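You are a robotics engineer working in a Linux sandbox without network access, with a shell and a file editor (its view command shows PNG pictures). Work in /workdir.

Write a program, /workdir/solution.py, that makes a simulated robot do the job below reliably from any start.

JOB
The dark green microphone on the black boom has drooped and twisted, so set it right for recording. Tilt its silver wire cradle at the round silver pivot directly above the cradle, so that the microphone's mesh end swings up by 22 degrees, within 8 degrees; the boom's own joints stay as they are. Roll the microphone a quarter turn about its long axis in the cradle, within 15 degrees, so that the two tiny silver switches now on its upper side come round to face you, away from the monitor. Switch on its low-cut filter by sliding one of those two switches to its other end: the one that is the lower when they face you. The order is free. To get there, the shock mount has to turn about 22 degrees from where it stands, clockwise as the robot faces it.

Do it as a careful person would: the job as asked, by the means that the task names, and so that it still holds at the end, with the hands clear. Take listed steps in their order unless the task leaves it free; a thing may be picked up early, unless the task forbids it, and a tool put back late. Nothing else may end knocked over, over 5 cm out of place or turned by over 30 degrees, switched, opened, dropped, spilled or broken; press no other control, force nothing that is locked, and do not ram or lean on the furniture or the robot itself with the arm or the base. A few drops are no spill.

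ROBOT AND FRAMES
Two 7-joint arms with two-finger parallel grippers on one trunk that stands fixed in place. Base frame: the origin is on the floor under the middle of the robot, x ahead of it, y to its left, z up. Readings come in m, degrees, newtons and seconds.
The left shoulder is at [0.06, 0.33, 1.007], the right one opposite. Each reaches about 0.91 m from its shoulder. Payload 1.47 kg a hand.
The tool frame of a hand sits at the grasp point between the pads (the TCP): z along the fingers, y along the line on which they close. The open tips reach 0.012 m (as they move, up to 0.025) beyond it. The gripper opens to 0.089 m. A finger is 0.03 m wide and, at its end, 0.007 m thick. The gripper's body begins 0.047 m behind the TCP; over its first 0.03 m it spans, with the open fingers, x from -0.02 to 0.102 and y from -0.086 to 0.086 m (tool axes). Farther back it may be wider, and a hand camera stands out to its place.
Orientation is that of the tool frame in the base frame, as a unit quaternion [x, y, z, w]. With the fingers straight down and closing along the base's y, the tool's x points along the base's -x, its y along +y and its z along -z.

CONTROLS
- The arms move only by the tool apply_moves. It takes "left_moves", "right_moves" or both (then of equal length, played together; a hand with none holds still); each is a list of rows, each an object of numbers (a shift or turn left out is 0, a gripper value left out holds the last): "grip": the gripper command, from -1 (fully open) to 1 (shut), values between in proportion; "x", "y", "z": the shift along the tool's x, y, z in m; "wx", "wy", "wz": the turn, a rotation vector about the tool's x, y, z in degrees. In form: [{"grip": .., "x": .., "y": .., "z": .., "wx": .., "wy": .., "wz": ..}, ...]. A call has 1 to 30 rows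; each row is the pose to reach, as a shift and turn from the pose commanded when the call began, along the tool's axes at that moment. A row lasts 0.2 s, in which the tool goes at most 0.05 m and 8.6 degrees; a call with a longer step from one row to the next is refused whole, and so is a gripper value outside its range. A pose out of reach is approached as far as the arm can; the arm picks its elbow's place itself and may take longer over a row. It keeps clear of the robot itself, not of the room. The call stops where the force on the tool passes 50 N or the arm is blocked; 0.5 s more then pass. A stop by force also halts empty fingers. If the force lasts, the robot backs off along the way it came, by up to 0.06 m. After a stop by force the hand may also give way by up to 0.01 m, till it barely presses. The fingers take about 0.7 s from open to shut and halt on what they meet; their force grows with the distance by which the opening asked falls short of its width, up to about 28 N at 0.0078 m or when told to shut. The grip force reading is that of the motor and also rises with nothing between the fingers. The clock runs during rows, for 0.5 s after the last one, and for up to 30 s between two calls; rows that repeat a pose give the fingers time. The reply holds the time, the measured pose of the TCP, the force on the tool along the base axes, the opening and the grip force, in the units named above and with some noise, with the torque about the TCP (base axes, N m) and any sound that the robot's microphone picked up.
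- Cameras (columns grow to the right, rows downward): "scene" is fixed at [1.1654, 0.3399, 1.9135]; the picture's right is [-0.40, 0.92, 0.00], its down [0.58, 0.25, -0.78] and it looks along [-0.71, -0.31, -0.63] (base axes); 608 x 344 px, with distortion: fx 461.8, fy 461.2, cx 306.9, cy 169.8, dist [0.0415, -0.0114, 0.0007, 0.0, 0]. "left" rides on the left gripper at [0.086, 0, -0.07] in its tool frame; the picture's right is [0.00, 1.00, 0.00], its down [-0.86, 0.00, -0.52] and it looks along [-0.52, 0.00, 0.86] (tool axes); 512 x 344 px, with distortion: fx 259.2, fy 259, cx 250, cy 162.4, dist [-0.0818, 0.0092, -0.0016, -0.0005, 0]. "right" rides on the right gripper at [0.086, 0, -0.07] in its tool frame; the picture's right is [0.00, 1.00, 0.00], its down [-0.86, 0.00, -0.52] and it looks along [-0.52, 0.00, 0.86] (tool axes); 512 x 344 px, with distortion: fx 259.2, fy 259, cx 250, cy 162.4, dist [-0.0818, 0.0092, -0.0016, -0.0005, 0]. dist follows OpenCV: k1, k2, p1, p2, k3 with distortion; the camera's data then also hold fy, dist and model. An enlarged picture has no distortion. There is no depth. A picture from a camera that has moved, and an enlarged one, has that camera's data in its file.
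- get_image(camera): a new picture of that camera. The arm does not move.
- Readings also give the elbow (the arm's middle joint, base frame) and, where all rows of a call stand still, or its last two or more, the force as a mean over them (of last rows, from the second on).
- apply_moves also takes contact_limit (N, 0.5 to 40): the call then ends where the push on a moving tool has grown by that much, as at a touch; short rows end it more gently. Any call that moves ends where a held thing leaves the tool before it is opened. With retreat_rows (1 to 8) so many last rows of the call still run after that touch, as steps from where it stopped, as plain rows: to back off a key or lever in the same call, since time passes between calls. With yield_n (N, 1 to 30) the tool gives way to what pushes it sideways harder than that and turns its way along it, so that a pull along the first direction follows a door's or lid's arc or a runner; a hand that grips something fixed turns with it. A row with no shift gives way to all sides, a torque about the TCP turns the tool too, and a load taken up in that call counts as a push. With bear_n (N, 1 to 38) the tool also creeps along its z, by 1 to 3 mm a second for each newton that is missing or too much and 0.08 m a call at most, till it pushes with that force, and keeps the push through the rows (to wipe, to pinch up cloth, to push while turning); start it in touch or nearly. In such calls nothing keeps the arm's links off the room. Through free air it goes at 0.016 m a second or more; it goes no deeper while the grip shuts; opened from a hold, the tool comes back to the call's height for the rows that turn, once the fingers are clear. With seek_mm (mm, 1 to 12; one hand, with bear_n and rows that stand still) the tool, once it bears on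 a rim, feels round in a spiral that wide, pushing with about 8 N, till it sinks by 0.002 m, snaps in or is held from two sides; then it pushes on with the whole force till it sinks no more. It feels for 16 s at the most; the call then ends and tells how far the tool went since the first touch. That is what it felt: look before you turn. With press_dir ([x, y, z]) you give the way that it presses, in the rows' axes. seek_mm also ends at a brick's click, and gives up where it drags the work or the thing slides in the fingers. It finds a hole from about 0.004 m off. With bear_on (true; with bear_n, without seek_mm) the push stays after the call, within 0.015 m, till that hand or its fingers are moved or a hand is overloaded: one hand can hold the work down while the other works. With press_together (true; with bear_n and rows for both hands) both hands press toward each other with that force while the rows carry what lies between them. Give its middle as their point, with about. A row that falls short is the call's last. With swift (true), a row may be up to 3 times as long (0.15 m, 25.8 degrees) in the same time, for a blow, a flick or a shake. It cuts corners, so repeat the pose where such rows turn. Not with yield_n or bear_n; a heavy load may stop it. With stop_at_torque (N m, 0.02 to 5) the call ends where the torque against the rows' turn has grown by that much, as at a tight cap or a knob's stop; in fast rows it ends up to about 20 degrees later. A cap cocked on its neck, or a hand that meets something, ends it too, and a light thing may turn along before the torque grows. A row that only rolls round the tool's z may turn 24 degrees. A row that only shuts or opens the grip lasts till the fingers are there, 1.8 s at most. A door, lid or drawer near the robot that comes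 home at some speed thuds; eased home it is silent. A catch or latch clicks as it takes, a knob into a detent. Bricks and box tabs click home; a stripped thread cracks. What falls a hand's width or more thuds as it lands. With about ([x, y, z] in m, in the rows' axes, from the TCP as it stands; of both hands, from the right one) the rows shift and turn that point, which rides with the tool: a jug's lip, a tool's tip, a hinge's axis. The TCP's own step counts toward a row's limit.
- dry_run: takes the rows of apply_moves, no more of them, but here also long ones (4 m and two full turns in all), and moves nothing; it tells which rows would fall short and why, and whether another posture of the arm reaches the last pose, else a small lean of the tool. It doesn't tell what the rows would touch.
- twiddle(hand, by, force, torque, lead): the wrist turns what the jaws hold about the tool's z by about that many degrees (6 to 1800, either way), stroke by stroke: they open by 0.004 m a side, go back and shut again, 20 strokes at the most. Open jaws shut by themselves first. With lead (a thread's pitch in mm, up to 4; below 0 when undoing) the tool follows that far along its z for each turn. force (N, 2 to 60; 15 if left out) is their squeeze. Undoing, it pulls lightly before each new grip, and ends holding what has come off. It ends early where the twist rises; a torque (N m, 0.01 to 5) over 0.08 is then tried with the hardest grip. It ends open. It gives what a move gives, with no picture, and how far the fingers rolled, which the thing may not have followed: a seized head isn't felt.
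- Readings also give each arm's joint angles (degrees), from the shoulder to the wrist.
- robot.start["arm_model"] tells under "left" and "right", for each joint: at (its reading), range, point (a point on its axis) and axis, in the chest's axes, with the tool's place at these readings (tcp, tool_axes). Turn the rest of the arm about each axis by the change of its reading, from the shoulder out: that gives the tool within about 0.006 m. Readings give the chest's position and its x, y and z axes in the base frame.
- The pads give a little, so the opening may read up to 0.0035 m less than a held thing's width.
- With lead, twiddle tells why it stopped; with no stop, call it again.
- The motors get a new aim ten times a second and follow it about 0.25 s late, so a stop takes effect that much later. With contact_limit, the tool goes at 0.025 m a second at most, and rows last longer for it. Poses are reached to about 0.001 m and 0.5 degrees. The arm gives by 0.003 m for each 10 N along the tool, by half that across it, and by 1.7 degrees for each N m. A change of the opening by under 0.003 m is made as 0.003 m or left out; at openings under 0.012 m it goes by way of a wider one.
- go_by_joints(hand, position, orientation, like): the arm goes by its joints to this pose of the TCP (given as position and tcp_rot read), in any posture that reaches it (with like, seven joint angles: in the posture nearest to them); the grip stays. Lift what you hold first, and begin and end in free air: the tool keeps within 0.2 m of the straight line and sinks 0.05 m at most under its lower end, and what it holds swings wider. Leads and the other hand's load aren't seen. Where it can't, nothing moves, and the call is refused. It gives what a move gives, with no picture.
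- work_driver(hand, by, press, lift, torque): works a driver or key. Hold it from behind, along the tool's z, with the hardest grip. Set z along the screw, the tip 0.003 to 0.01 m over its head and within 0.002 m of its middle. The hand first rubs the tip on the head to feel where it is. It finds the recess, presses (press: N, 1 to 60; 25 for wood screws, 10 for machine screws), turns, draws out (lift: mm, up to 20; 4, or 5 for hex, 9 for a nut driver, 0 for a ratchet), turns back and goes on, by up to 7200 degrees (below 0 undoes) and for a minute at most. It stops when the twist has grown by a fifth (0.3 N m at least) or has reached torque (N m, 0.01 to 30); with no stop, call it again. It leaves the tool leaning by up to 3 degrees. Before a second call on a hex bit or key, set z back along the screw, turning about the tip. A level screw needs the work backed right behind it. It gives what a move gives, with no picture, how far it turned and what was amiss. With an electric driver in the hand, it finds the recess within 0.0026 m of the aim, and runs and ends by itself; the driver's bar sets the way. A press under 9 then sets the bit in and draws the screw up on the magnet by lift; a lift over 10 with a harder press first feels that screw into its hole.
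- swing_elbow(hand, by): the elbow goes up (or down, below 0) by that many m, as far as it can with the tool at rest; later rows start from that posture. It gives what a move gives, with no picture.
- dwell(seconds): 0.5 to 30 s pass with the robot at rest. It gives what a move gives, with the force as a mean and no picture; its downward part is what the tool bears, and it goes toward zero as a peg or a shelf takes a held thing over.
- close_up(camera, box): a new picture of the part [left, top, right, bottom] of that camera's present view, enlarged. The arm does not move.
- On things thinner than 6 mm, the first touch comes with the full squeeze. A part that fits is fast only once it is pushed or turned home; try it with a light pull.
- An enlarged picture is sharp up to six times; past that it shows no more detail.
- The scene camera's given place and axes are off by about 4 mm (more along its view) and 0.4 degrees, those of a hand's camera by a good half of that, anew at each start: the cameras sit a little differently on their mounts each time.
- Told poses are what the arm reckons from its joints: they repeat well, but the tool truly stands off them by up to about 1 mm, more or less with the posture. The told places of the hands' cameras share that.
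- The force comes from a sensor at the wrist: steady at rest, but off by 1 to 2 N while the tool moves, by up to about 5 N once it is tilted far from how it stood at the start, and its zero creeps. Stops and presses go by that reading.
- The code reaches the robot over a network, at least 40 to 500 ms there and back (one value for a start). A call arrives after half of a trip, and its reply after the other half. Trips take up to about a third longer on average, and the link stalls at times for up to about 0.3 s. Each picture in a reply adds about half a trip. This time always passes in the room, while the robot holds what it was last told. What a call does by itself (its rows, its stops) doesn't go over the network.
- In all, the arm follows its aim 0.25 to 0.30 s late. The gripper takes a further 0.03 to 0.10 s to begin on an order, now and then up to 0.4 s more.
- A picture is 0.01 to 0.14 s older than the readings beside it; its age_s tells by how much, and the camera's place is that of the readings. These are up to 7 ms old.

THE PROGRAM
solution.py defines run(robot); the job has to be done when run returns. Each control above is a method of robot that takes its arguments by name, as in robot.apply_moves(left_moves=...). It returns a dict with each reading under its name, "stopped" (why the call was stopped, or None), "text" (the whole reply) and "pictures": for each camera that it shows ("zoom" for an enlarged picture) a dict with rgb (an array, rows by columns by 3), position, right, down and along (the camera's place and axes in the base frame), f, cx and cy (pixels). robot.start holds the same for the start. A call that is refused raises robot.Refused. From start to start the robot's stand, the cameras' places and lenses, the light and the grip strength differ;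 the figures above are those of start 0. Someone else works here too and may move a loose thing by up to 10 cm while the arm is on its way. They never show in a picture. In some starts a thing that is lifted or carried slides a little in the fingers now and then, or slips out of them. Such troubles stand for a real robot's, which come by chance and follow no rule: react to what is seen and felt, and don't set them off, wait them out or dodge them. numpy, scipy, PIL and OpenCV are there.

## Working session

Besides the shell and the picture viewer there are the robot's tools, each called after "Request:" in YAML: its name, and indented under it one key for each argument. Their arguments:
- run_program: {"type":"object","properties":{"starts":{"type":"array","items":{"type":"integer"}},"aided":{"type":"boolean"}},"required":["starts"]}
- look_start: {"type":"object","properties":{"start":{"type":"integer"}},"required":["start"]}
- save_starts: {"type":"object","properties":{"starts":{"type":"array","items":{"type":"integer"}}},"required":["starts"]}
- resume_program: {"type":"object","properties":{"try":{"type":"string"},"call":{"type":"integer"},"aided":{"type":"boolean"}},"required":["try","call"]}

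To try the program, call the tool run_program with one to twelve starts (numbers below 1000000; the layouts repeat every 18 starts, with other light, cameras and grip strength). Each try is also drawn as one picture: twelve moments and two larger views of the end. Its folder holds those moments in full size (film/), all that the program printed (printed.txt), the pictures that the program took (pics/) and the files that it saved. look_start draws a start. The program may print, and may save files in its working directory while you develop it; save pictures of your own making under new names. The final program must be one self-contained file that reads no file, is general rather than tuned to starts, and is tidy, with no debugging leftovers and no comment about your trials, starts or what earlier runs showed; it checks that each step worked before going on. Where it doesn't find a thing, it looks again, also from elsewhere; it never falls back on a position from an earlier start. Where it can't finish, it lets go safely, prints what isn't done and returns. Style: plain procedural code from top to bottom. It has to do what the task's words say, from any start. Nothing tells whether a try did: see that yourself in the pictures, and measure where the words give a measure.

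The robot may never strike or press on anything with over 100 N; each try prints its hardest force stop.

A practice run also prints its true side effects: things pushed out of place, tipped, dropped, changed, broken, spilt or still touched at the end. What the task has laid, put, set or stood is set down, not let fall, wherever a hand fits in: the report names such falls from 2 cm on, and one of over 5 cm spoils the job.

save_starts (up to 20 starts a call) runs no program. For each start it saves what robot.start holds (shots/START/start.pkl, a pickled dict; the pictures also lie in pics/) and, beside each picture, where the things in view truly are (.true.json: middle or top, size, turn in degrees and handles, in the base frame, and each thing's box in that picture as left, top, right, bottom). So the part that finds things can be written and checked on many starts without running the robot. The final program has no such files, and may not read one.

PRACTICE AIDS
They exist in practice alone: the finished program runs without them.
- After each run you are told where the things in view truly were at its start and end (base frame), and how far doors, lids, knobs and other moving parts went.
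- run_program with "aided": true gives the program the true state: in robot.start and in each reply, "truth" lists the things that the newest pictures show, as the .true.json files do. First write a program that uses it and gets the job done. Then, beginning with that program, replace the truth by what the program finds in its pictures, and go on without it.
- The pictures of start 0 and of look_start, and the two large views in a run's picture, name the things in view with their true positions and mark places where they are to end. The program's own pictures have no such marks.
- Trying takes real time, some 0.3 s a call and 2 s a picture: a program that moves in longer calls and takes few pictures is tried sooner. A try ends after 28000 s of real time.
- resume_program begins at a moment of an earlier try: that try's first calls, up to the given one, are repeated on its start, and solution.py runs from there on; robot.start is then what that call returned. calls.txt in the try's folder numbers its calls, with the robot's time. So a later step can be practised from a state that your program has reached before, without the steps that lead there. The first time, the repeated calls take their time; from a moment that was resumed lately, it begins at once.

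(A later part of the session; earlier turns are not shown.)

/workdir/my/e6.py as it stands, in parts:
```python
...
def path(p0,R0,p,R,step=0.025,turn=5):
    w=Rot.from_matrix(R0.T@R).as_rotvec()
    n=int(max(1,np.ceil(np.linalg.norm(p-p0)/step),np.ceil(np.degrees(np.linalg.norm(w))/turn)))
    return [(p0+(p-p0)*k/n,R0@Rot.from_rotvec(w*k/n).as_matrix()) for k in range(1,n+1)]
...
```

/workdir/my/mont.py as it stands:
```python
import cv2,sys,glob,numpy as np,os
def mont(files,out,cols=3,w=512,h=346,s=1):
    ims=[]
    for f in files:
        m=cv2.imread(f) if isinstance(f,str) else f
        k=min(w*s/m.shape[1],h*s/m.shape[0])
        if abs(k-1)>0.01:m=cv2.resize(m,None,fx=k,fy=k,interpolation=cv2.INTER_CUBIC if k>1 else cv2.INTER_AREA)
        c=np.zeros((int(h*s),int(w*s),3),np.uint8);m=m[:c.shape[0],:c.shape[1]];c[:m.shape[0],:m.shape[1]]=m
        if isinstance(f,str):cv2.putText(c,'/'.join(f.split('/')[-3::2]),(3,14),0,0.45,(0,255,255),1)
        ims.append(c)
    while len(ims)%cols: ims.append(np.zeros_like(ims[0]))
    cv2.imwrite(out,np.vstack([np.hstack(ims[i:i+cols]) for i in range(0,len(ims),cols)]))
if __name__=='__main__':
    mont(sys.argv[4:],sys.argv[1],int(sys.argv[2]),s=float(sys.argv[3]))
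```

```bash
cd /workdir; python3 my/mont.py my/m0.png 3 1 runs/011_start2/pics/*.png; python3 - <<'E'
import pickle
L=pickle.load(open('runs/011_start2/log.pkl','rb'))
for tag,pics,T,rd in L:
    print(tag,{k:(v['rgb'].shape,round(v['f'],1)) for k,v in pics.items()},list(T))
print(L[4][2]); print({k:v for k,v in L[4][1]['zoom'].items() if k!='rgb'})
E
```

```text
start {'scene': ((344, 608, 3), 461.8), 'right': ((344, 512, 3), 259.2), 'left': ((344, 512, 3), 259.2)} ['shock mount', 'microphone', 'upper boom arm']
lookR {'right': ((344, 512, 3), 259.2)} ['shock mount', 'microphone', 'microphone cable', 'upper boom arm', 'boom head']
lookL {'left': ((344, 512, 3), 259.2)} ['shock mount', 'microphone', 'microphone cable', 'upper boom arm', 'boom head']
Afull {'left': ((344, 512, 3), 259.2)} ['shock mount', 'microphone', 'low cut switch', 'boom head', 'microphone cable', 'upper boom arm']
A {'zoom': ((346, 512, 3), 588.6)} ['shock mount', 'microphone', 'low cut switch', 'pad switch', 'boom head', 'microphone cable', 'upper boom arm']
Afull {'left': ((344, 512, 3), 259.2)} ['shock mount', 'microphone', 'low cut switch', 'pad switch', 'boom head', 'microphone cable', 'upper boom arm']
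A {'zoom': ((346, 512, 3), 584.1)} ['shock mount', 'microphone', 'low cut switch', 'pad switch', 'boom head', 'microphone cable', 'upper boom arm']
B {'zoom': ((346, 512, 3), 584.5)} ['shock mount', 'microphone', 'low cut switch', 'pad switch', 'boom head', 'microphone cable', 'upper boom arm']
B {'zoom': ((346, 512, 3), 584.1)} ['shock mount', 'microphone', 'low cut switch', 'pad switch', 'boom head', 'microphone cable', 'upper boom arm']
C {'zoom': ((346, 512, 3), 588.2)} ['shock mount', 'microphone', 'low cut switch', 'pad switch', 'boom head', 'microphone cable', 'upper boom arm']
C {'zoom': ((346, 512, 3), 584.5)} ['shock mount', 'microphone', 'low cut switch', 'pad switch', 'microphone cable', 'boom head', 'upper boom arm']
pin0 {'zoom': ((346, 512, 3), 2782.4)} ['shock mount', 'microphone', 'low cut switch', 'pad switch', 'microphone cable', 'boom head', 'upper boom arm']
pin1 {'zoom': ((346, 512, 3), 2691.6)} ['shock mount', 'microphone', 'low cut switch', 'pad switch', 'microphone cable', 'boom head', 'upper boom arm']
D {'zoom': ((346, 512, 3), 588.6)} ['shock mount', 'microphone', 'low cut switch', 'pad switch', 'microphone cable', 'boom head', 'upper boom arm']
{'shock mount': {'name': 'shock mount', 'centre': [0.705, -0.095, 1.276], 'handles': [[0.669, -0.088, 1.306]], 'moves': 'turns', 'axis': [-0.98, -0.14, 0.15], 'pivot': [0.729, -0.066, 1.339], 'now': 22.0, 'shut_open': [-25.0, 25.0]}, 'microphone': {'name': 'microphone', 'centre': [0.678, -0.016, 1.165], 'handles': [[0.682, -0.036, 1.191]], 'moves': 'turns', 'axis': [-0.15, 0.6, -0.78], 'pivot': [0.692, -0.071, 1.237], 'now': 90.0, 'shut_open': [-90.0, 90.0]}, 'low cut switch': {'name': 'low cut switch', 'centre': [0.674, 0.001, 1.183], 'handles': [[0.674, 0.003, 1.185]], 'moves': 'slides', 'axis': [0.99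, 0.12, -0.1], 'now': -0.003, 'shut_open': [-0.003, 0.003]}, 'pad switch': {'name': 'pad switch', 'centre': [0.694, -0.001, 1.178], 'handles': [[0.695, 0.0, 1.178]], 'moves': 'slides', 'axis': [0.69, -0.5, -0.52], 'now': -0.003, 'shut_open': [-0.003, 0.003]}, 'boom head': {'name': 'boom head', 'centre': [0.741, -0.089, 1.39], 'moves': 'turns', 'axis': [1.0, 0.0, 0.0], 'pivot': [0.748, -0.105, 1.426], 'now': -0.0, 'shut_open': [-25.0, 25.0]}, 'microphone cable': {'name': 'microphone cable', 'centre': [0.751, -0.527, 1.25], 'corners': [[0.754, -0.545, 1.239], [0.748, -0.49, 1.284], [0.748, -0.49, 1.284], [0.754, -0.545, 1.239]], 'top_z': 1.284}, 'upper boom arm': {'name': 'upper boom arm', 'centre': [0.748, -0.303, 1.348], 'handles': [[0.748, -0.299, 1.351]], 'moves': 'turns', 'axis': [1.0, 0.0, 0.0], 'pivot': [0.748, -0.509, 1.244], 'now': 0.0, 'shut_open': [-40.0, 60.0]}}
{'position': array([0.5077, 0.0941, 1.2011]), 'right': array([0.5526, 0.708 , 0.4398]), 'down': array([-0.2938, -0.3284,  0.8977]), 'along': array([ 0.78  , -0.6252,  0.0265]), 'f': 588.6, 'cx': 253.4, 'cy': 259.6, 'age_s': 0.093}
```

View /workdir/my/m0.png

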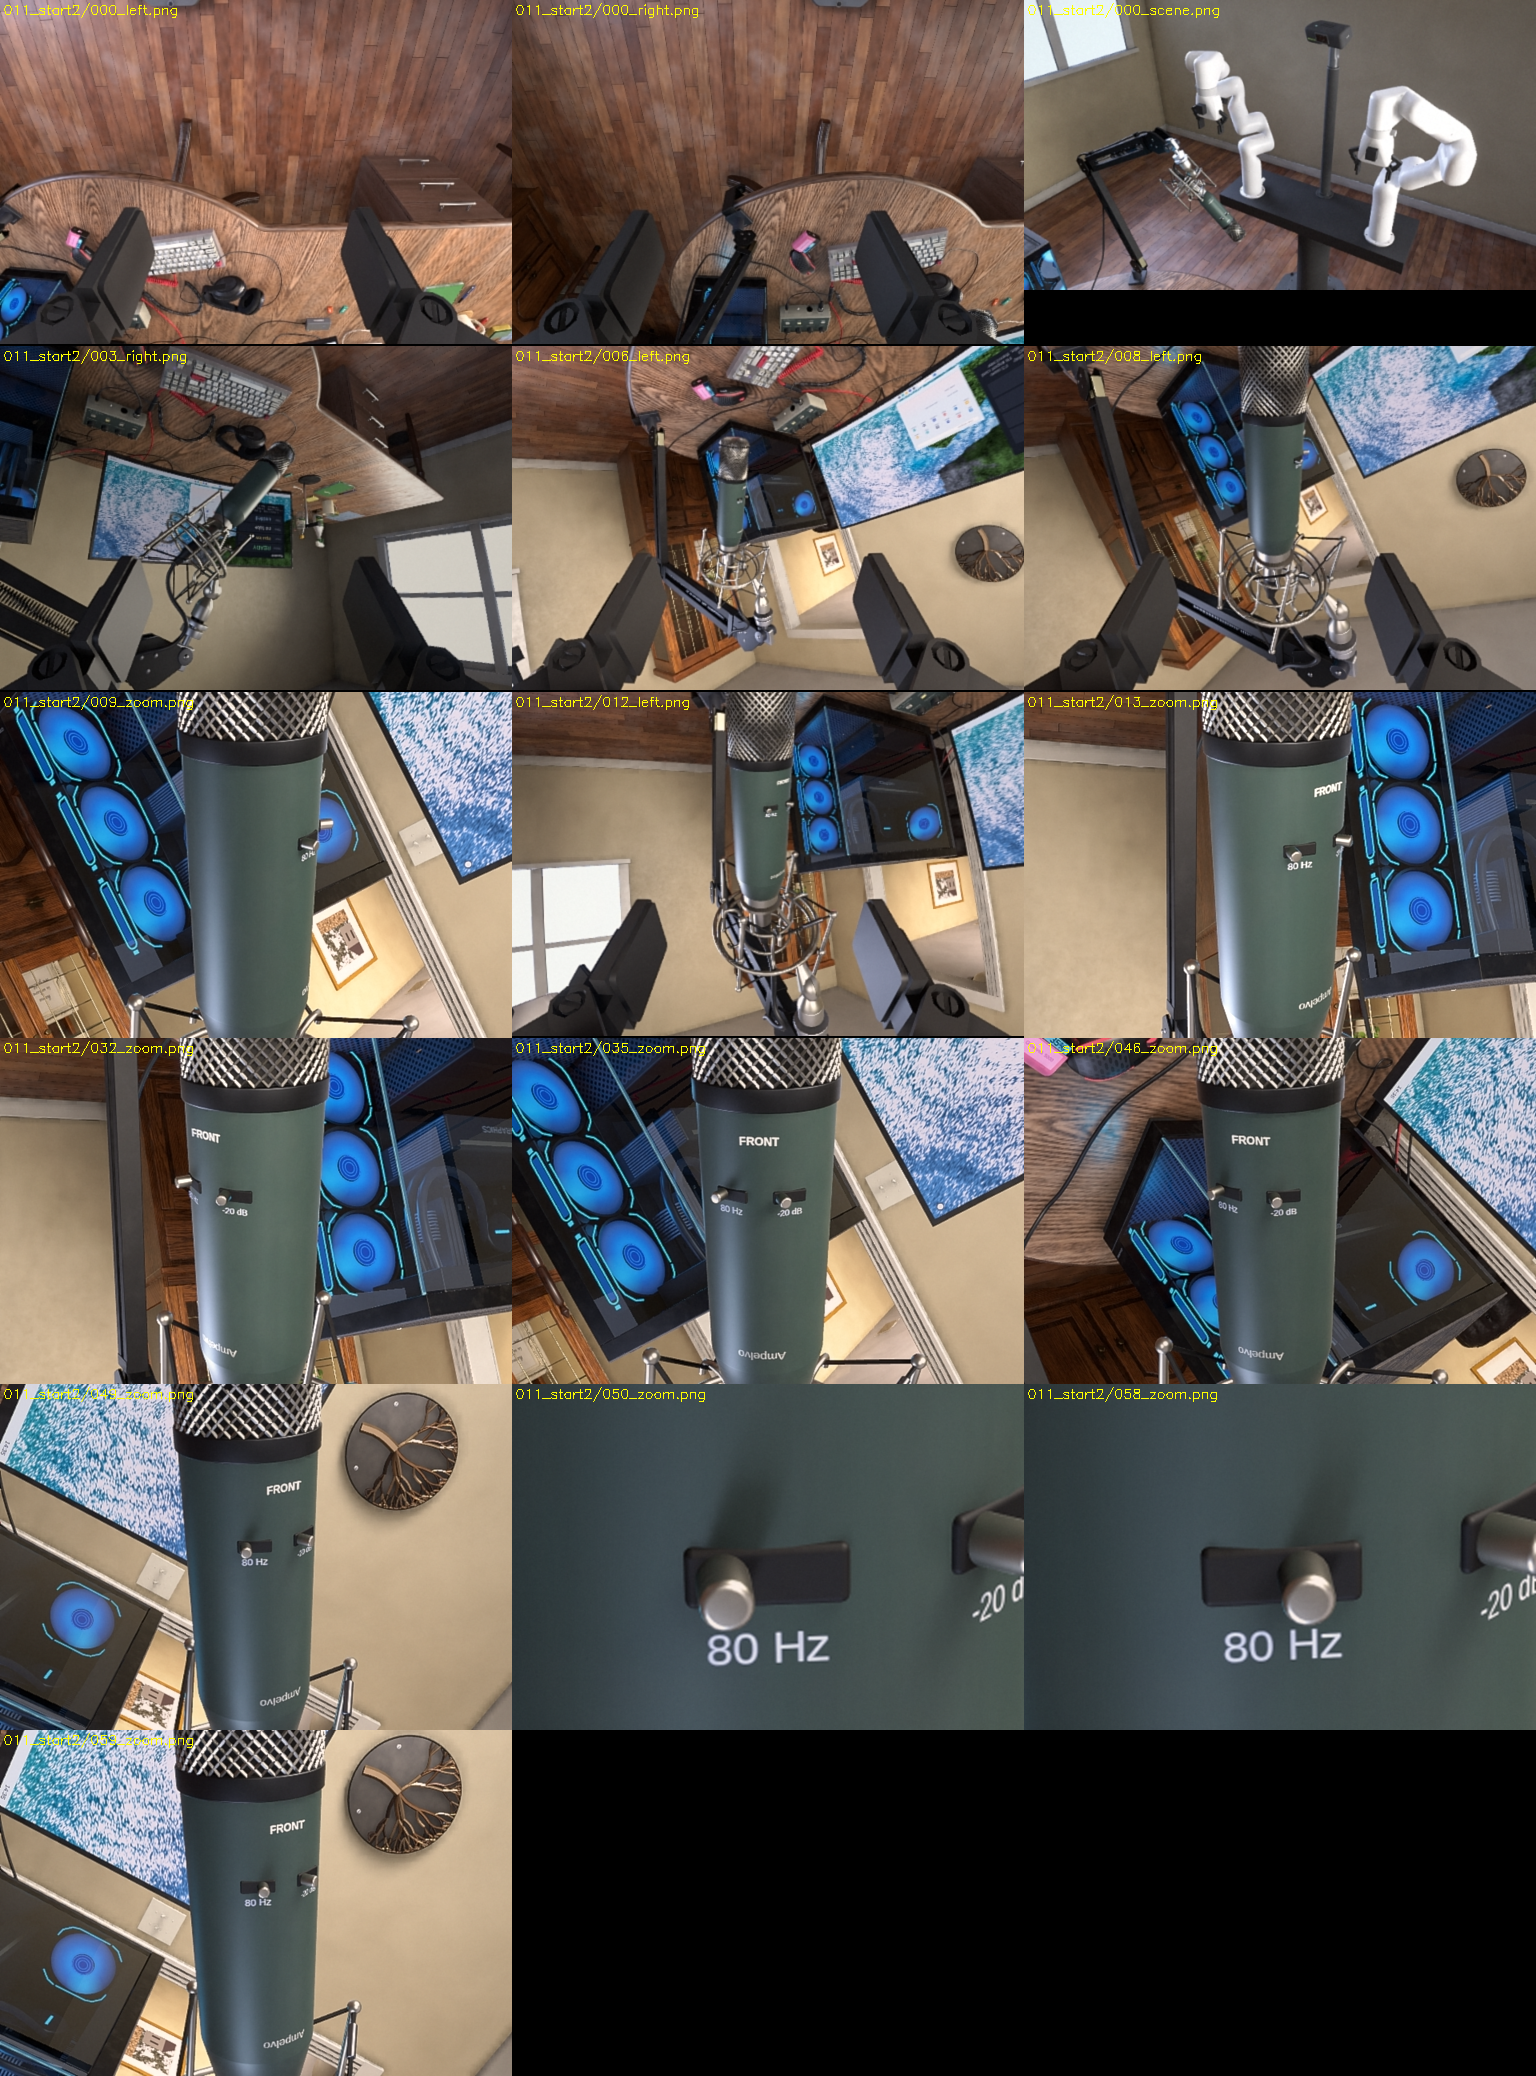

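```bash
cd /workdir; cat > my/data.py <<'E'
import pickle,glob,numpy as np
def load():
    D={}
    for f in ['runs/010_start3/log.pkl']+glob.glob('runs/011_start*/log.pkl'):
        D[int(f.split('start')[1].split('/')[0])]=pickle.load(open('/workdir/'+f,'rb'))
    return dict(sorted(D.items()))
E
python3 - <<'E'
import sys;sys.path.insert(0,'my')
from data import *;from mont import mont
D=load()
ims=[]
for k,L in D.items():
    ims.append(L[6][1]['zoom']['rgb'][:,130:382,::-1].copy())
for k,L in D.items():
    ims.append(L[9][1]['zoom']['rgb'][:,130:382,::-1].copy())
mont(ims,'my/m0.png',7,252,346)
ims=[]
for k,L in D.items():
    ims.append(L[2][1]['left']['rgb'][:,:,::-1].copy())
mont(ims[:12],'my/m1.png',3)
print(list(D))
E
```

```text
[1, 2, 3, 4, 5, 6, 7, 8, 11, 13, 14, 15, 16]
```

View /workdir/my/m0.png

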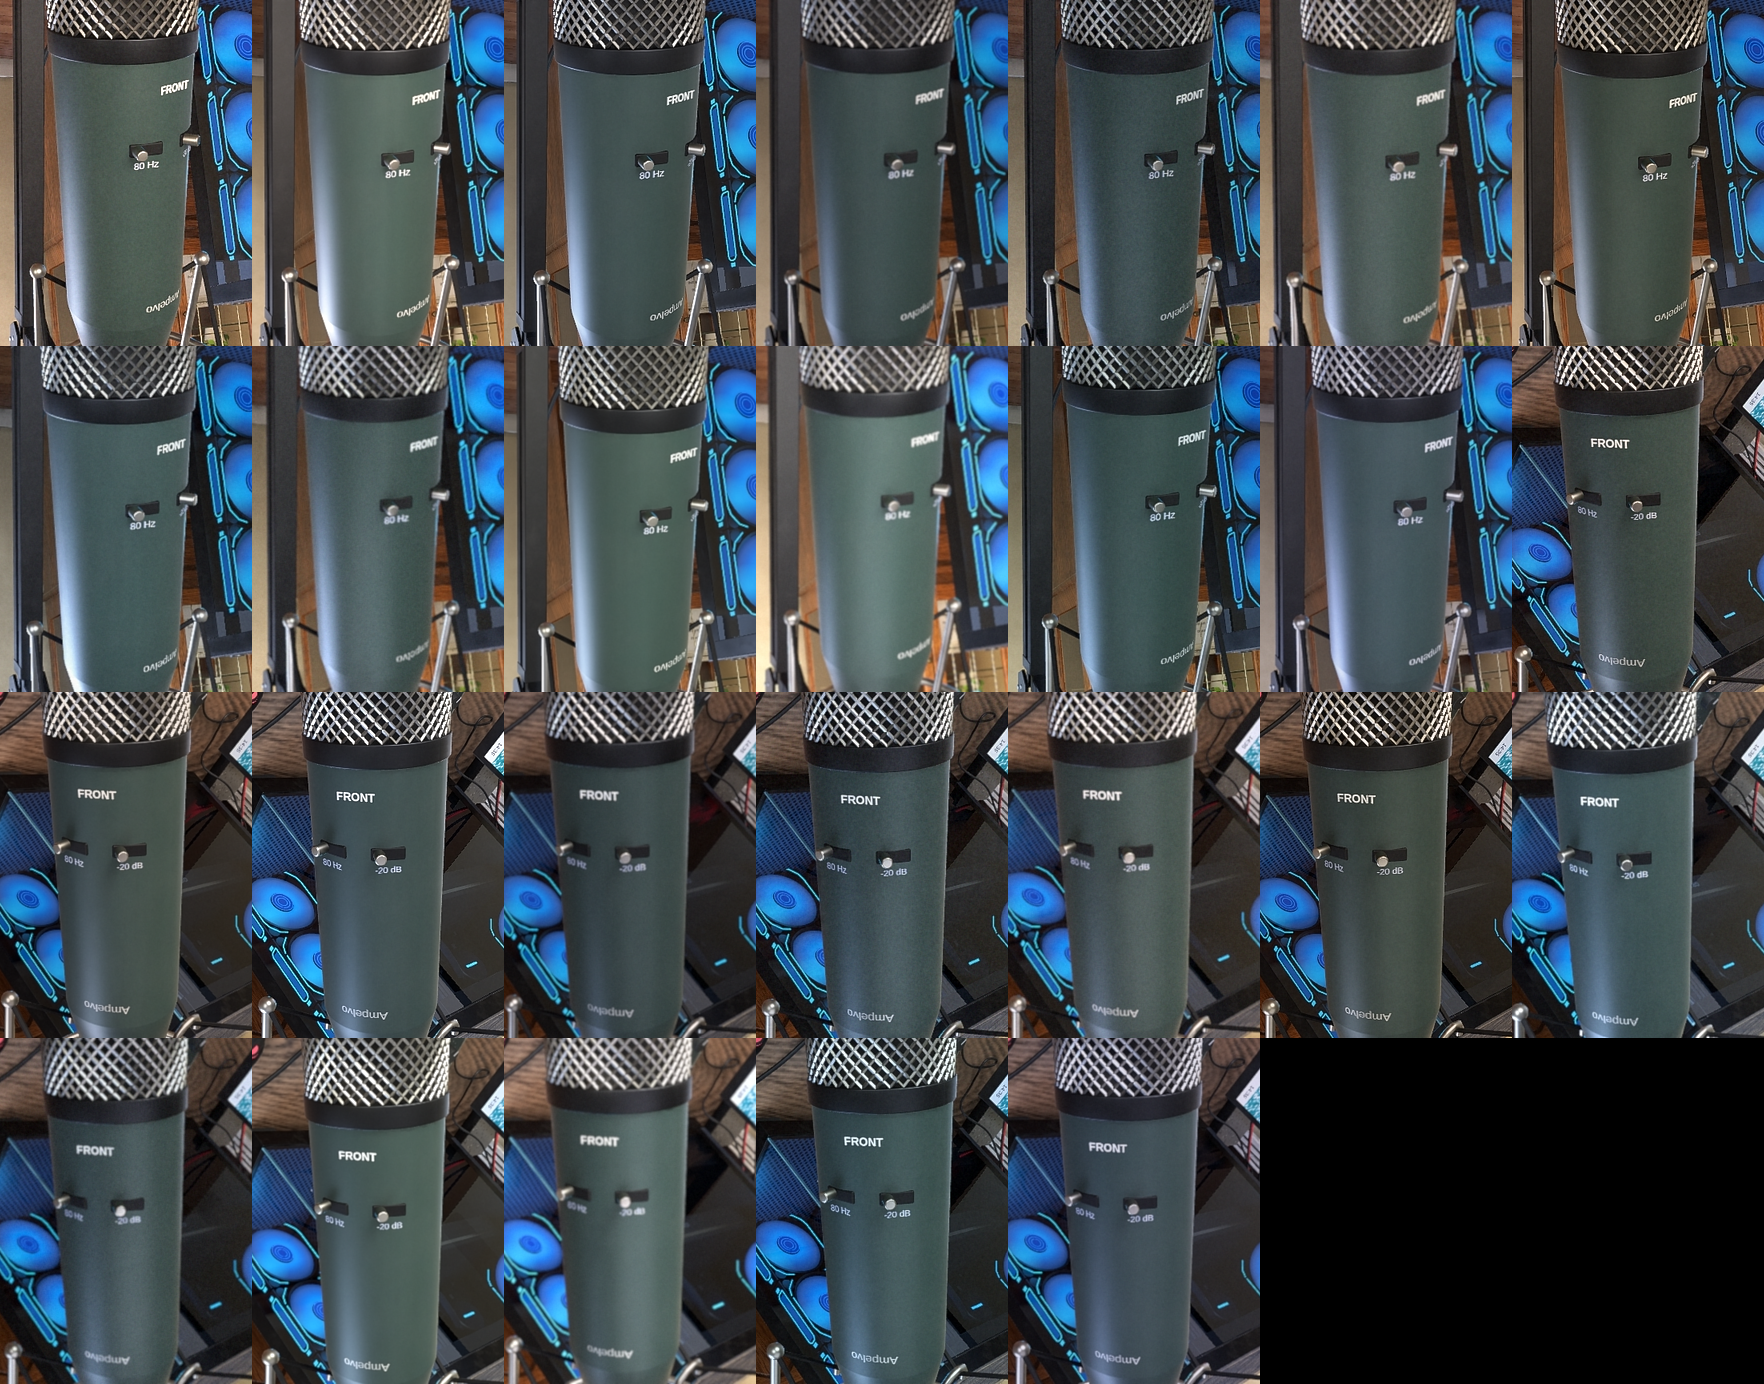

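View /workdir/my/m1.png

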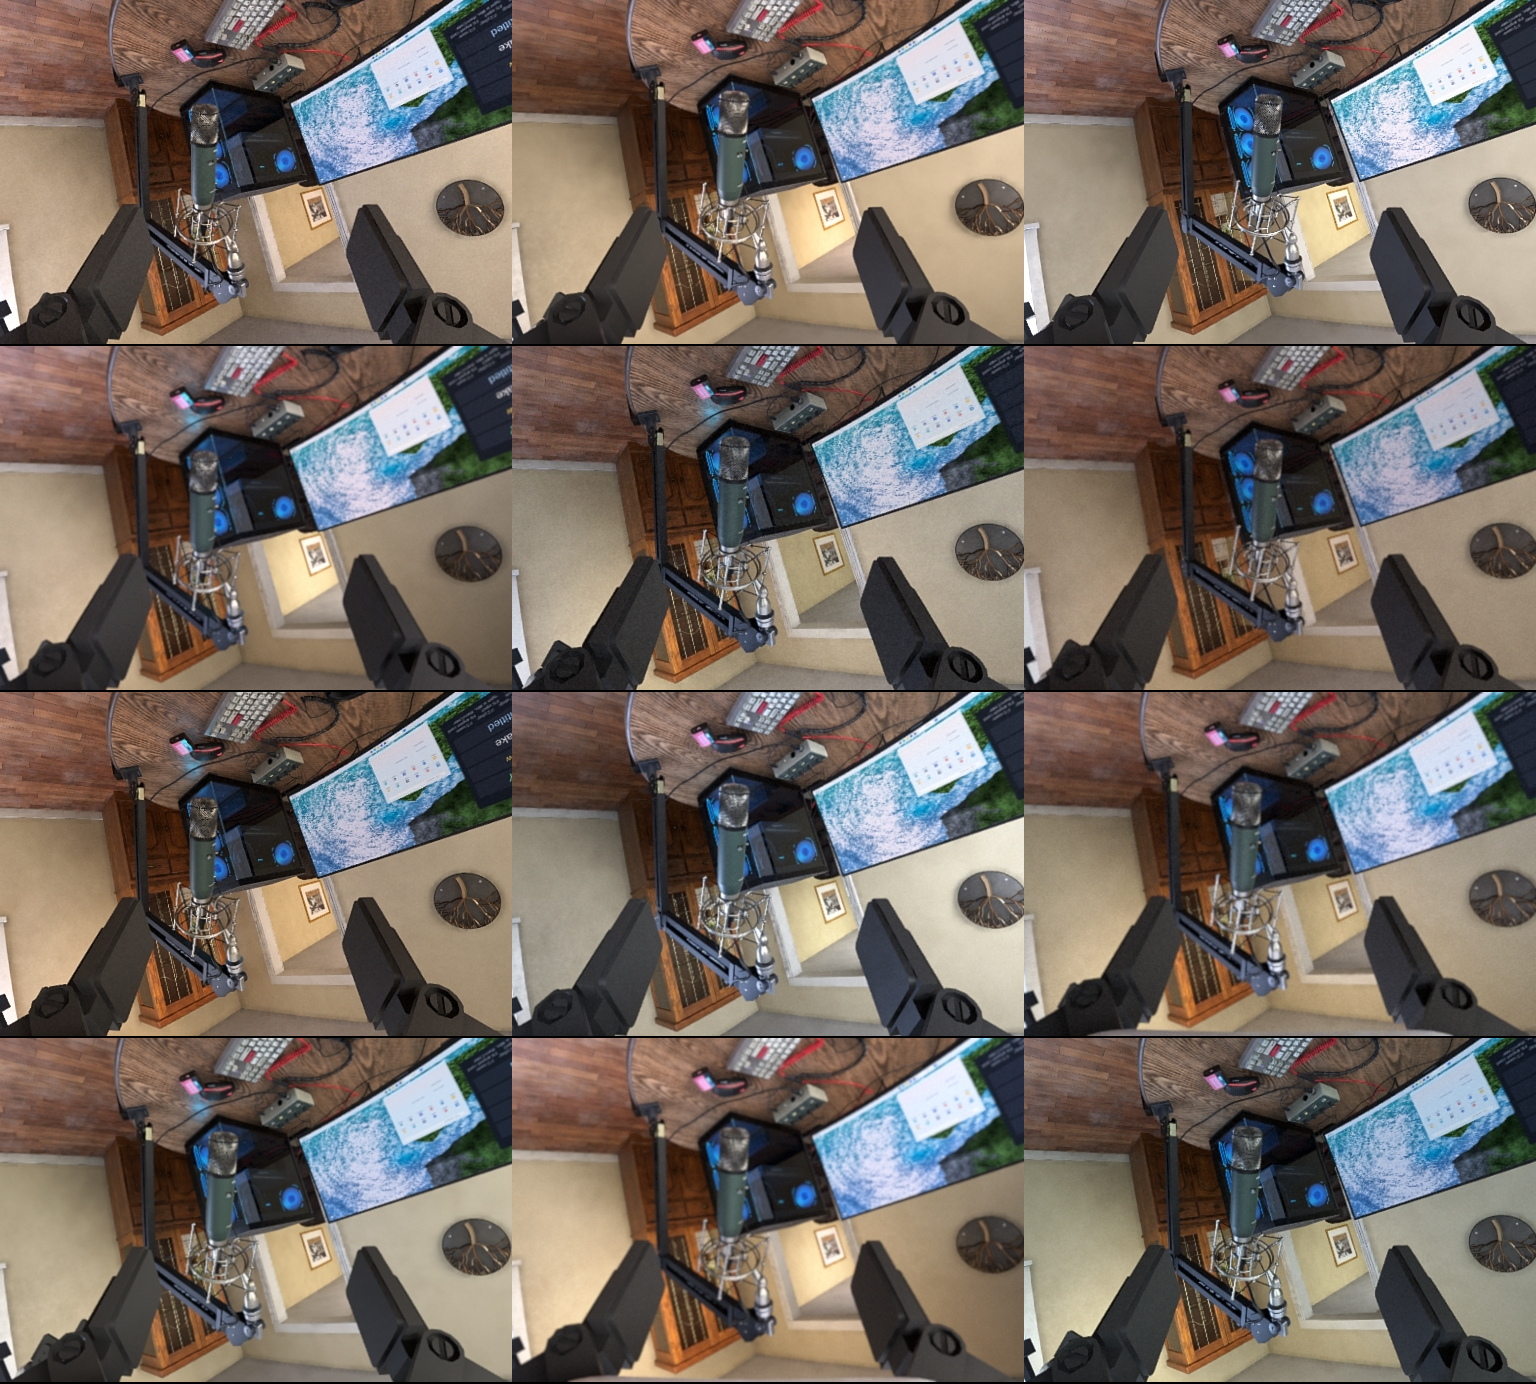

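```bash
cd /workdir; cat > my/v0.py <<'E'
import numpy as np, cv2
def unit(v): v=np.asarray(v,float); return v/np.linalg.norm(v,axis=-1,keepdims=True)
def project(pic,X):
    c=(np.asarray(X)-pic['position'])@np.c_[pic['right'],pic['down'],pic['along']]
    z=np.maximum(c[...,2],1e-3);x,y=c[...,0]/z,c[...,1]/z
    if 'dist' in pic:
        k1,k2,p1,p2,k3=pic['dist'];r2=np.minimum(x*x+y*y,2.5)
        g=1+r2*(k1+r2*(k2+r2*k3))
        x,y=x*g+2*p1*x*y+p2*(r2+2*x*x),y*g+p1*(r2+2*y*y)+2*p2*x*y
    return np.stack([x*pic['f']+pic['cx'],y*pic.get('fy',pic['f'])+pic['cy']],-1)
E
python3 - <<'E'
import sys;sys.path.insert(0,'my')
from data import *;from mont import mont;from v0 import *
np.set_printoptions(precision=2,suppress=True,linewidth=170)
D=load()
ims=[]
for k,L in D.items():
    T=L[0][2]['microphone'];Q=np.array(T['pivot']);m=unit(T['axis'])
    out=[]
    for pic in (L[0][1]['scene'],L[1][1]['right'],L[2][1]['left']):
        n=unit(np.cross(m,Q-pic['position']))
        X=Q+np.linspace(0.035,0.105,15)[:,None,None]*m+np.linspace(-0.014,0.014,7)[None,:,None]*n
        uv=project(pic,X).reshape(-1,2).round().astype(int)
        uv=uv[(uv[:,1]<344)&(uv[:,0]<pic['rgb'].shape[1])]
        c=cv2.GaussianBlur(pic['rgb'].astype(np.float32),(0,0),1)[uv[:,1],uv[:,0]]+4
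        f=np.c_[np.log(c[:,1]/c[:,0]),np.log(c[:,2]/c[:,1]),c[:,1]/100]
        out.append(np.percentile(f,[15,50,85],axis=0).T)
        u,v=project(pic,Q+0.06*m).astype(int)
        P=cv2.copyMakeBorder(pic['rgb'],80,80,80,80,0)
        ims.append(P[v+10:v+150,u+10:u+150,::-1].copy())
    print(k,' | '.join(' '.join(str(o[i]) for i in range(3)) for o in out))
mont(ims,'my/m0.png',9,200,200)
print(L[0][1]['scene'].keys())
E
```

```text
1 [0.13 0.17 0.22] [-0.04 -0.03 -0.02] [0.68 0.98 1.34] | [0.12 0.22 0.25] [-0.02  0.01  0.05] [0.42 0.48 0.86] | [0.13 0.15 0.16] [-0.11 -0.09 -0.02] [0.77 0.84 0.9 ]
2 [0.11 0.14 0.18] [-0.05 -0.04 -0.03] [0.75 1.27 1.45] | [0.12 0.22 0.24] [-0.03  0.01  0.04] [0.38 0.43 0.69] | [0.14 0.15 0.17] [-0.09 -0.07 -0.02] [0.93 0.98 1.02]
3 [0.15 0.17 0.21] [-0.01  0.    0.02] [0.78 0.94 1.2 ] | [0.18 0.25 0.26] [0.05 0.07 0.1 ] [0.46 0.52 0.75] | [0.19 0.2  0.21] [-0.02 -0.01  0.05] [0.84 0.88 0.92]
4 [0.12 0.16 0.21] [-0.01  0.    0.02] [0.69 1.03 1.82] | [0.13 0.22 0.26] [0.03 0.05 0.08] [0.39 0.51 1.  ] | [0.17 0.19 0.2 ] [-0.01  0.01  0.04] [0.82 0.88 0.94]
5 [0.13 0.15 0.18] [-0.05 -0.03 -0.02] [0.68 0.79 0.92] | [0.18 0.25 0.28] [0.04 0.06 0.09] [0.39 0.45 0.7 ] | [0.19 0.21 0.24] [0.01 0.03 0.08] [0.73 0.8  0.86]
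6 [0.15 0.17 0.19] [-0.05 -0.03 -0.  ] [0.67 0.92 1.06] | [0.14 0.23 0.25] [0.01 0.05 0.08] [0.42 0.51 0.95] | [0.13 0.15 0.16] [-0.06 -0.03  0.01] [0.67 0.74 0.8 ]
7 [-0.04  0.15  0.17] [-0.1  -0.09 -0.07] [0.74 0.82 0.92] | [0.13 0.23 0.26] [-0.04 -0.01  0.03] [0.4  0.47 0.8 ] | [0.11 0.13 0.15] [-0.12 -0.1  -0.06] [0.71 0.78 0.83]
8 [0.16 0.19 0.21] [-0.    0.01  0.03] [0.73 0.94 1.13] | [0.13 0.27 0.3 ] [0.06 0.1  0.13] [0.54 0.67 1.13] | [0.23 0.25 0.27] [0.   0.02 0.06] [0.92 0.95 0.97]
11 [0.13 0.17 0.19] [-0.07 -0.06 -0.05] [0.64 0.75 0.82] | [0.09 0.15 0.17] [-0.    0.02  0.04] [0.43 0.48 0.56] | [0.18 0.19 0.21] [-0.01  0.02  0.07] [0.82 0.9  0.97]
13 [0.09 0.15 0.17] [-0.11 -0.1  -0.09] [0.59 0.72 0.81] | [0.13 0.24 0.26] [-0.02  0.    0.05] [0.54 0.66 1.18] | [0.18 0.2  0.21] [-0.09 -0.07  0.02] [0.85 0.92 0.96]
14 [0.04 0.07 0.11] [-0.06 -0.05 -0.05] [0.97 1.35 1.89] | [0.09 0.15 0.2 ] [-0.02 -0.01  0.01] [0.44 0.56 1.07] | [0.17 0.19 0.21] [-0.05 -0.02 -0.01] [0.87 0.98 1.05]
15 [0.11 0.18 0.21] [-0.06 -0.05 -0.03] [0.6  0.83 0.98] | [0.21 0.29 0.3 ] [0.03 0.06 0.08] [0.45 0.5  0.72] | [0.25 0.27 0.3 ] [-0.02  0.01  0.08] [0.8  0.85 0.88]
16 [0.12 0.15 0.18] [-0.02 -0.01  0.01] [0.79 1.04 1.17] | [0.09 0.21 0.25] [0.03 0.06 0.08] [0.54 0.65 1.25] | [0.18 0.19 0.21] [0.06 0.08 0.15] [0.76 0.79 0.83]
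dict_keys(['position', 'right', 'down', 'along', 'f', 'cx', 'cy', 'fy', 'dist', 'model', 'age_s', 'rgb'])
```

View /workdir/my/m0.png

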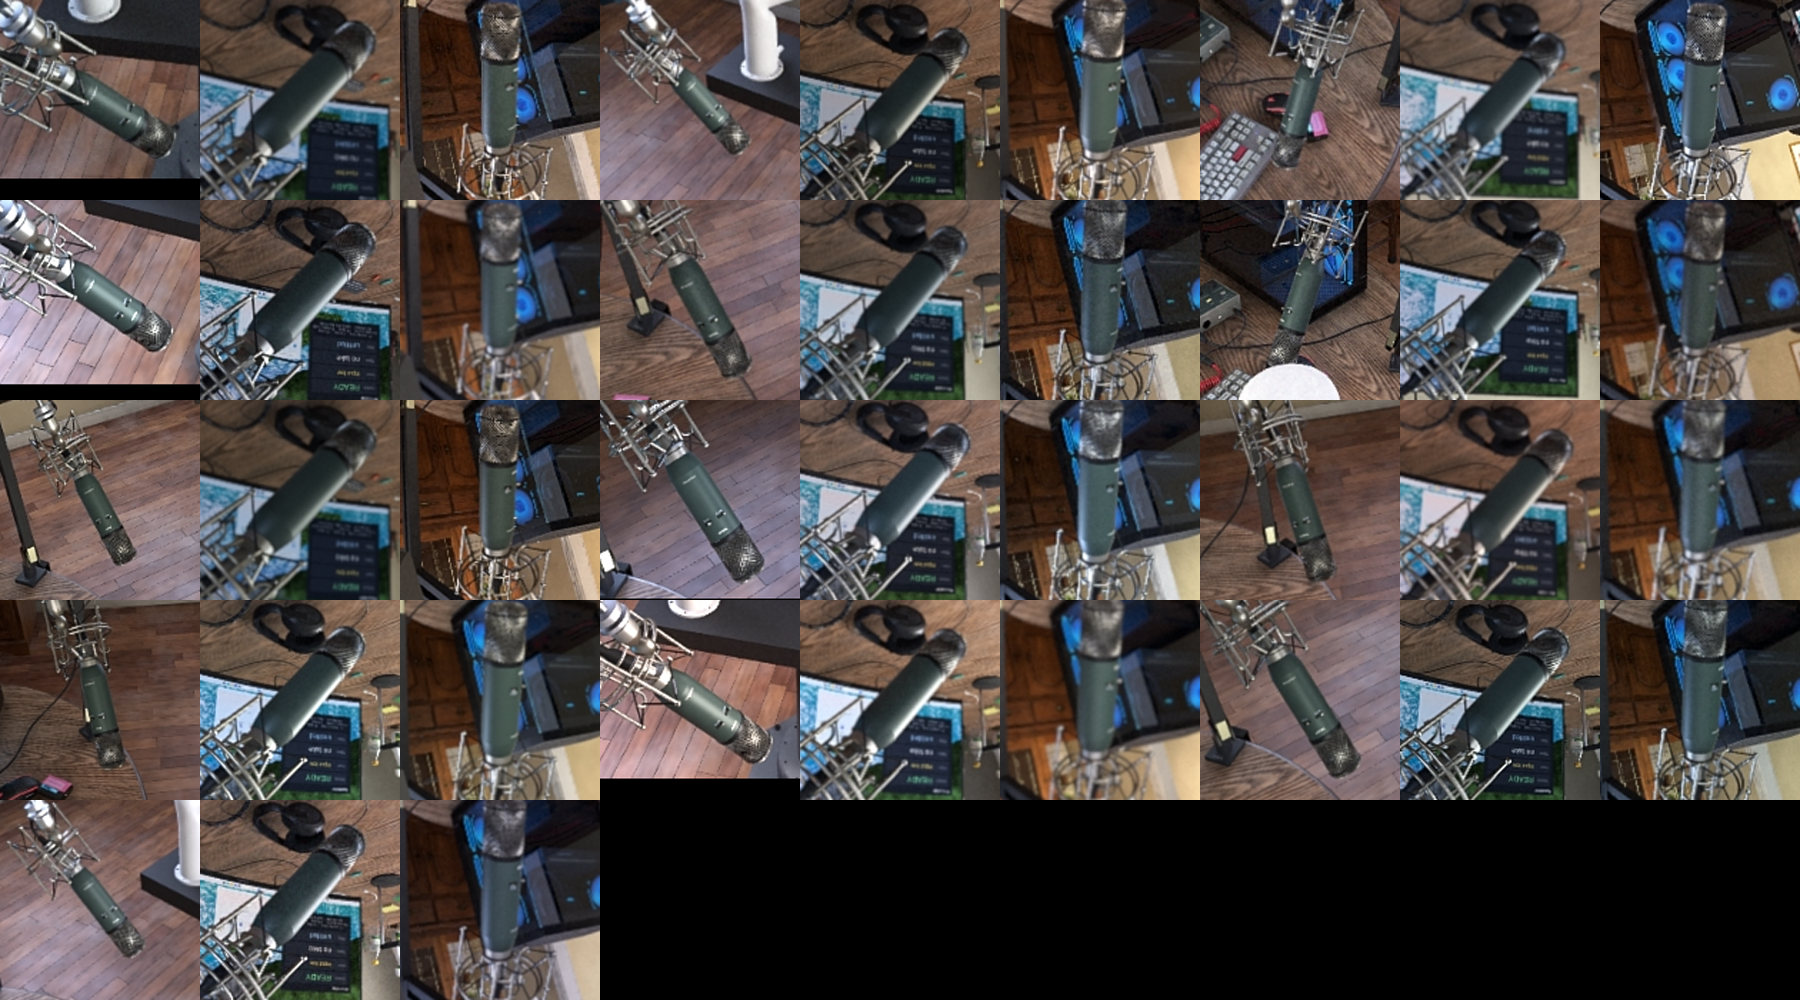

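```bash
cd /workdir; cat >> my/v0.py <<'E'
from scipy.optimize import minimize, least_squares
from scipy.ndimage import map_coordinates, maximum_filter, gaussian_filter, gaussian_filter1d
from scipy.spatial.transform import Rotation
RADIUS=0.0235
def rot(ax,deg): return Rotation.from_rotvec(unit(ax)*np.radians(deg)).as_matrix()
def sample(image,uv,outside=0.0):
    uv=np.asarray(uv,np.float32);flat=uv.reshape(-1,2)
    if image.ndim==2: return map_coordinates(image,flat.T[::-1],order=1,cval=outside).reshape(uv.shape[:-1])
    return np.stack([sample(image[...,k],uv,outside) for k in range(3)],-1)
def ramp(v,a,b): return np.clip((v-a)/(b-a),0,1)
def greenness(rgb):
    r,g,b=np.moveaxis(np.log(cv2.GaussianBlur(rgb.astype(np.float32),(0,0),1.0)+4),-1,0)
    return (ramp(g-r,0.02,0.09)*ramp(g-r,0.5,0.36)*ramp(b-g,-0.26,-0.16)*ramp(b-g,0.26,0.14)
            *ramp(g,np.log(22),np.log(34))*ramp(g,np.log(215),np.log(165)))
def across(pic,mid,m):
    toward=pic['position']-mid;toward=unit(toward-m*(toward@m))
    return toward,np.cross(m,toward)
def body_score(pic,green,mid,m):
    n,t=across(pic,mid,m)
    s=np.linspace(-0.045,0.045,13)[:,None,None]
    phi=np.radians(np.linspace(-50,50,5))[None,:,None]
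    ring=np.cos(phi)*n+np.sin(phi)*t
    inside=mid+s*m+RADIUS*ring
    beside=mid+s*m+np.array([-0.031,-0.027,0.027,0.031])[None,:,None]*t
    beyond=np.concatenate([mid+np.array([0.054,0.06])[:,None,None]*m+RADIUS*ring,mid-np.array([0.062,0.07])[:,None,None]*m+0.014*ring])
    a,b,c=(sample(green,project(pic,X)).mean() for X in (inside,beside,beyond))
    return a-0.6*b-0.3*c
def find_body(pics):
    greens=[greenness(p['rgb']) for p in pics]
    grid=np.mgrid[0.45:1.0:0.01,-0.45:0.45:0.01,0.9:1.6:0.01].transpose(1,2,3,0)
    votes=np.array([sample(cv2.GaussianBlur(g,(0,0),3),project(p,grid)) for p,g in zip(pics,greens)])
    votes=gaussian_filter(np.sqrt(votes+0.01).prod(0),1.2)
    peaks=np.argwhere((votes==maximum_filter(votes,5)))
    peaks=peaks[np.argsort(-votes[tuple(peaks.T)])[:6]]
    soft=[cv2.GaussianBlur(g,(0,0),1.0) for g in greens]
    def scores(v): return np.array([body_score(p,g,v[:3],unit(v[3:])) for p,g in zip(pics,soft)])
    ways=[np.array([np.cos(a)*np.cos(e),np.sin(a)*np.cos(e),-np.sin(e)]) for e in np.radians([10,35,60,80]) for a in np.radians(np.arange(0,360,30))]
    best=[]
    for peak in peaks:
        v=max((np.r_[grid[tuple(peak)],0.05*w] for w in ways),key=lambda v:scores(v).sum())
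        v=minimize(lambda v:-scores(v).sum(),v,method='Nelder-Mead',options=dict(initial_simplex=v+0.01*np.r_[np.zeros((1,6)),np.eye(6)],xatol=5e-4,fatol=1e-3,maxfev=400)).x
        best.append((scores(v),v[:3],unit(v[3:])))
    best.sort(key=lambda b:-b[0].sum())
    return best
E
cat > my/t1.py <<'E'
import sys,time;sys.path.insert(0,'my')
from data import *;from mont import mont;from v0 import *
np.set_printoptions(precision=2,suppress=True,linewidth=170)
D=load();ims=[]
for k,L in D.items():
    T=L[0][2]['microphone'];Q=np.array(T['pivot']);m=unit(T['axis'])
    pics=[L[0][1]['scene'],L[1][1]['right'],L[2][1]['left']]
    for sel in ([0,1,2],[0,2],[1,2]):
        t=time.time();b=find_body([pics[i] for i in sel])
        sc,mid,mm=b[0]
        other=[x[0].mean() for x in b if np.linalg.norm(x[1]-mid)>0.03]
        e=mid-Q;print(k,sel,sc,'other',np.round(max(other),2) if other else None,'s',round(e@m*1000,1),'lat',round(np.linalg.norm(e-m*(e@m))*1000,1),'ang',round(np.degrees(np.arccos(mm@m)),1),round(time.time()-t,1))
    if k in(14,16,7): ims+=[(np.dstack([greenness(p['rgb'])]*3)*255).astype(np.uint8) for p in pics]
mont(ims,'my/m0.png',3)
E
python3 my/t1.py
```

```text
1 [0, 1, 2] [0.76 0.62 0.83] other 0.32 s 66.4 lat 1.8 ang 2.9 0.6
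1 [0, 2] [0.79 0.82] other 0.53 s 66.0 lat 2.8 ang 0.4 0.4
1 [1, 2] [0.64 0.85] other 0.47 s 65.0 lat 0.9 ang 4.2 0.4
2 [0, 1, 2] [0.76 0.6  0.79] other 0.31 s 59.0 lat 2.7 ang 4.7 0.8
2 [0, 2] [0.74 0.86] other 0.46 s 61.7 lat 2.2 ang 6.9 0.5
2 [1, 2] [0.59 0.81] other 0.47 s 59.5 lat 3.3 ang 5.7 0.5
3 [0, 1, 2] [0.78 0.66 0.71] other 0.34 s 63.2 lat 3.7 ang 2.5 0.7
3 [0, 2] [0.73 0.79] other 0.39 s 63.2 lat 8.4 ang 10.2 0.4
3 [1, 2] [0.68 0.67] other 0.45 s 55.2 lat 4.5 ang 2.4 0.4
4 [0, 1, 2] [0.73 0.71 0.76] other 0.38 s 59.6 lat 4.4 ang 3.1 0.8
4 [0, 2] [0.77 0.8 ] other 0.58 s 62.0 lat 5.9 ang 0.8 0.5
4 [1, 2] [0.63 0.88] other 0.49 s 63.7 lat 1.7 ang 7.7 0.5
5 [0, 1, 2] [0.78 0.72 0.72] other 0.31 s 64.0 lat 0.3 ang 1.6 0.6
5 [0, 2] [0.74 0.77] other 0.4 s 62.1 lat 3.4 ang 7.7 0.5
5 [1, 2] [0.77 0.65] other 0.57 s 58.4 lat 1.9 ang 3.8 0.5
6 [0, 1, 2] [0.83 0.69 0.66] other 0.43 s 56.7 lat 1.2 ang 2.5 0.6
6 [0, 2] [0.8  0.78] other 0.52 s 56.1 lat 8.9 ang 13.0 0.6
6 [1, 2] [0.7  0.68] other 0.52 s 55.1 lat 1.1 ang 3.2 0.4
7 [0, 1, 2] [0.65 0.5  0.8 ] other 0.3 s 60.6 lat 8.7 ang 5.2 0.8
7 [0, 2] [0.7  0.89] other 0.6 s 52.2 lat 16.7 ang 12.8 0.5
7 [1, 2] [0.46 0.77] other 0.49 s 22.7 lat 2.7 ang 83.3 0.4
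8 [0, 1, 2] [0.86 0.61 0.66] other 0.37 s 64.6 lat 4.8 ang 0.2 0.7
8 [0, 2] [0.86 0.68] other 0.49 s 63.9 lat 4.6 ang 1.5 0.4
8 [1, 2] [0.62 0.67] other 0.55 s 52.8 lat 5.5 ang 8.6 0.4
11 [0, 1, 2] [0.75 0.54 0.76] other 0.34 s 61.4 lat 3.4 ang 6.8 0.7
11 [0, 2] [0.76 0.78] other 0.45 s 62.5 lat 7.3 ang 5.7 0.4
11 [1, 2] [0.5  0.83] other 0.47 s 65.8 lat 9.0 ang 9.8 0.5
13 [0, 1, 2] [0.76 0.62 0.73] other 0.37 s 55.9 lat 8.6 ang 5.0 0.6
13 [0, 2] [0.75 0.76] other 0.45 s 56.1 lat 8.7 ang 7.7 0.4
13 [1, 2] [0.62 0.73] other 0.53 s 50.3 lat 7.7 ang 7.7 0.5
14 [0, 1, 2] [0.55 0.55 0.77] other 0.39 s 63.5 lat 6.5 ang 1.3 0.6
14 [0, 2] [0.51 0.84] other 0.21 s 61.7 lat 4.4 ang 9.8 0.5
14 [1, 2] [0.51 0.84] other 0.58 s 62.4 lat 3.9 ang 9.4 0.4
15 [0, 1, 2] [0.8  0.66 0.61] other 0.49 s 56.7 lat 5.9 ang 2.8 0.6
15 [0, 2] [0.82 0.61] other 0.53 s 60.6 lat 8.5 ang 0.9 0.4
15 [1, 2] [0.64 0.59] other 0.55 s 48.6 lat 2.8 ang 5.2 0.4
16 [0, 1, 2] [0.74 0.66 0.7 ] other 0.32 s 58.9 lat 2.6 ang 1.1 0.7
16 [0, 2] [0.71 0.77] other 0.47 s 59.8 lat 1.9 ang 8.0 0.4
16 [1, 2] [0.64 0.73] other 0.49 s 60.3 lat 8.6 ang 4.6 0.4
```

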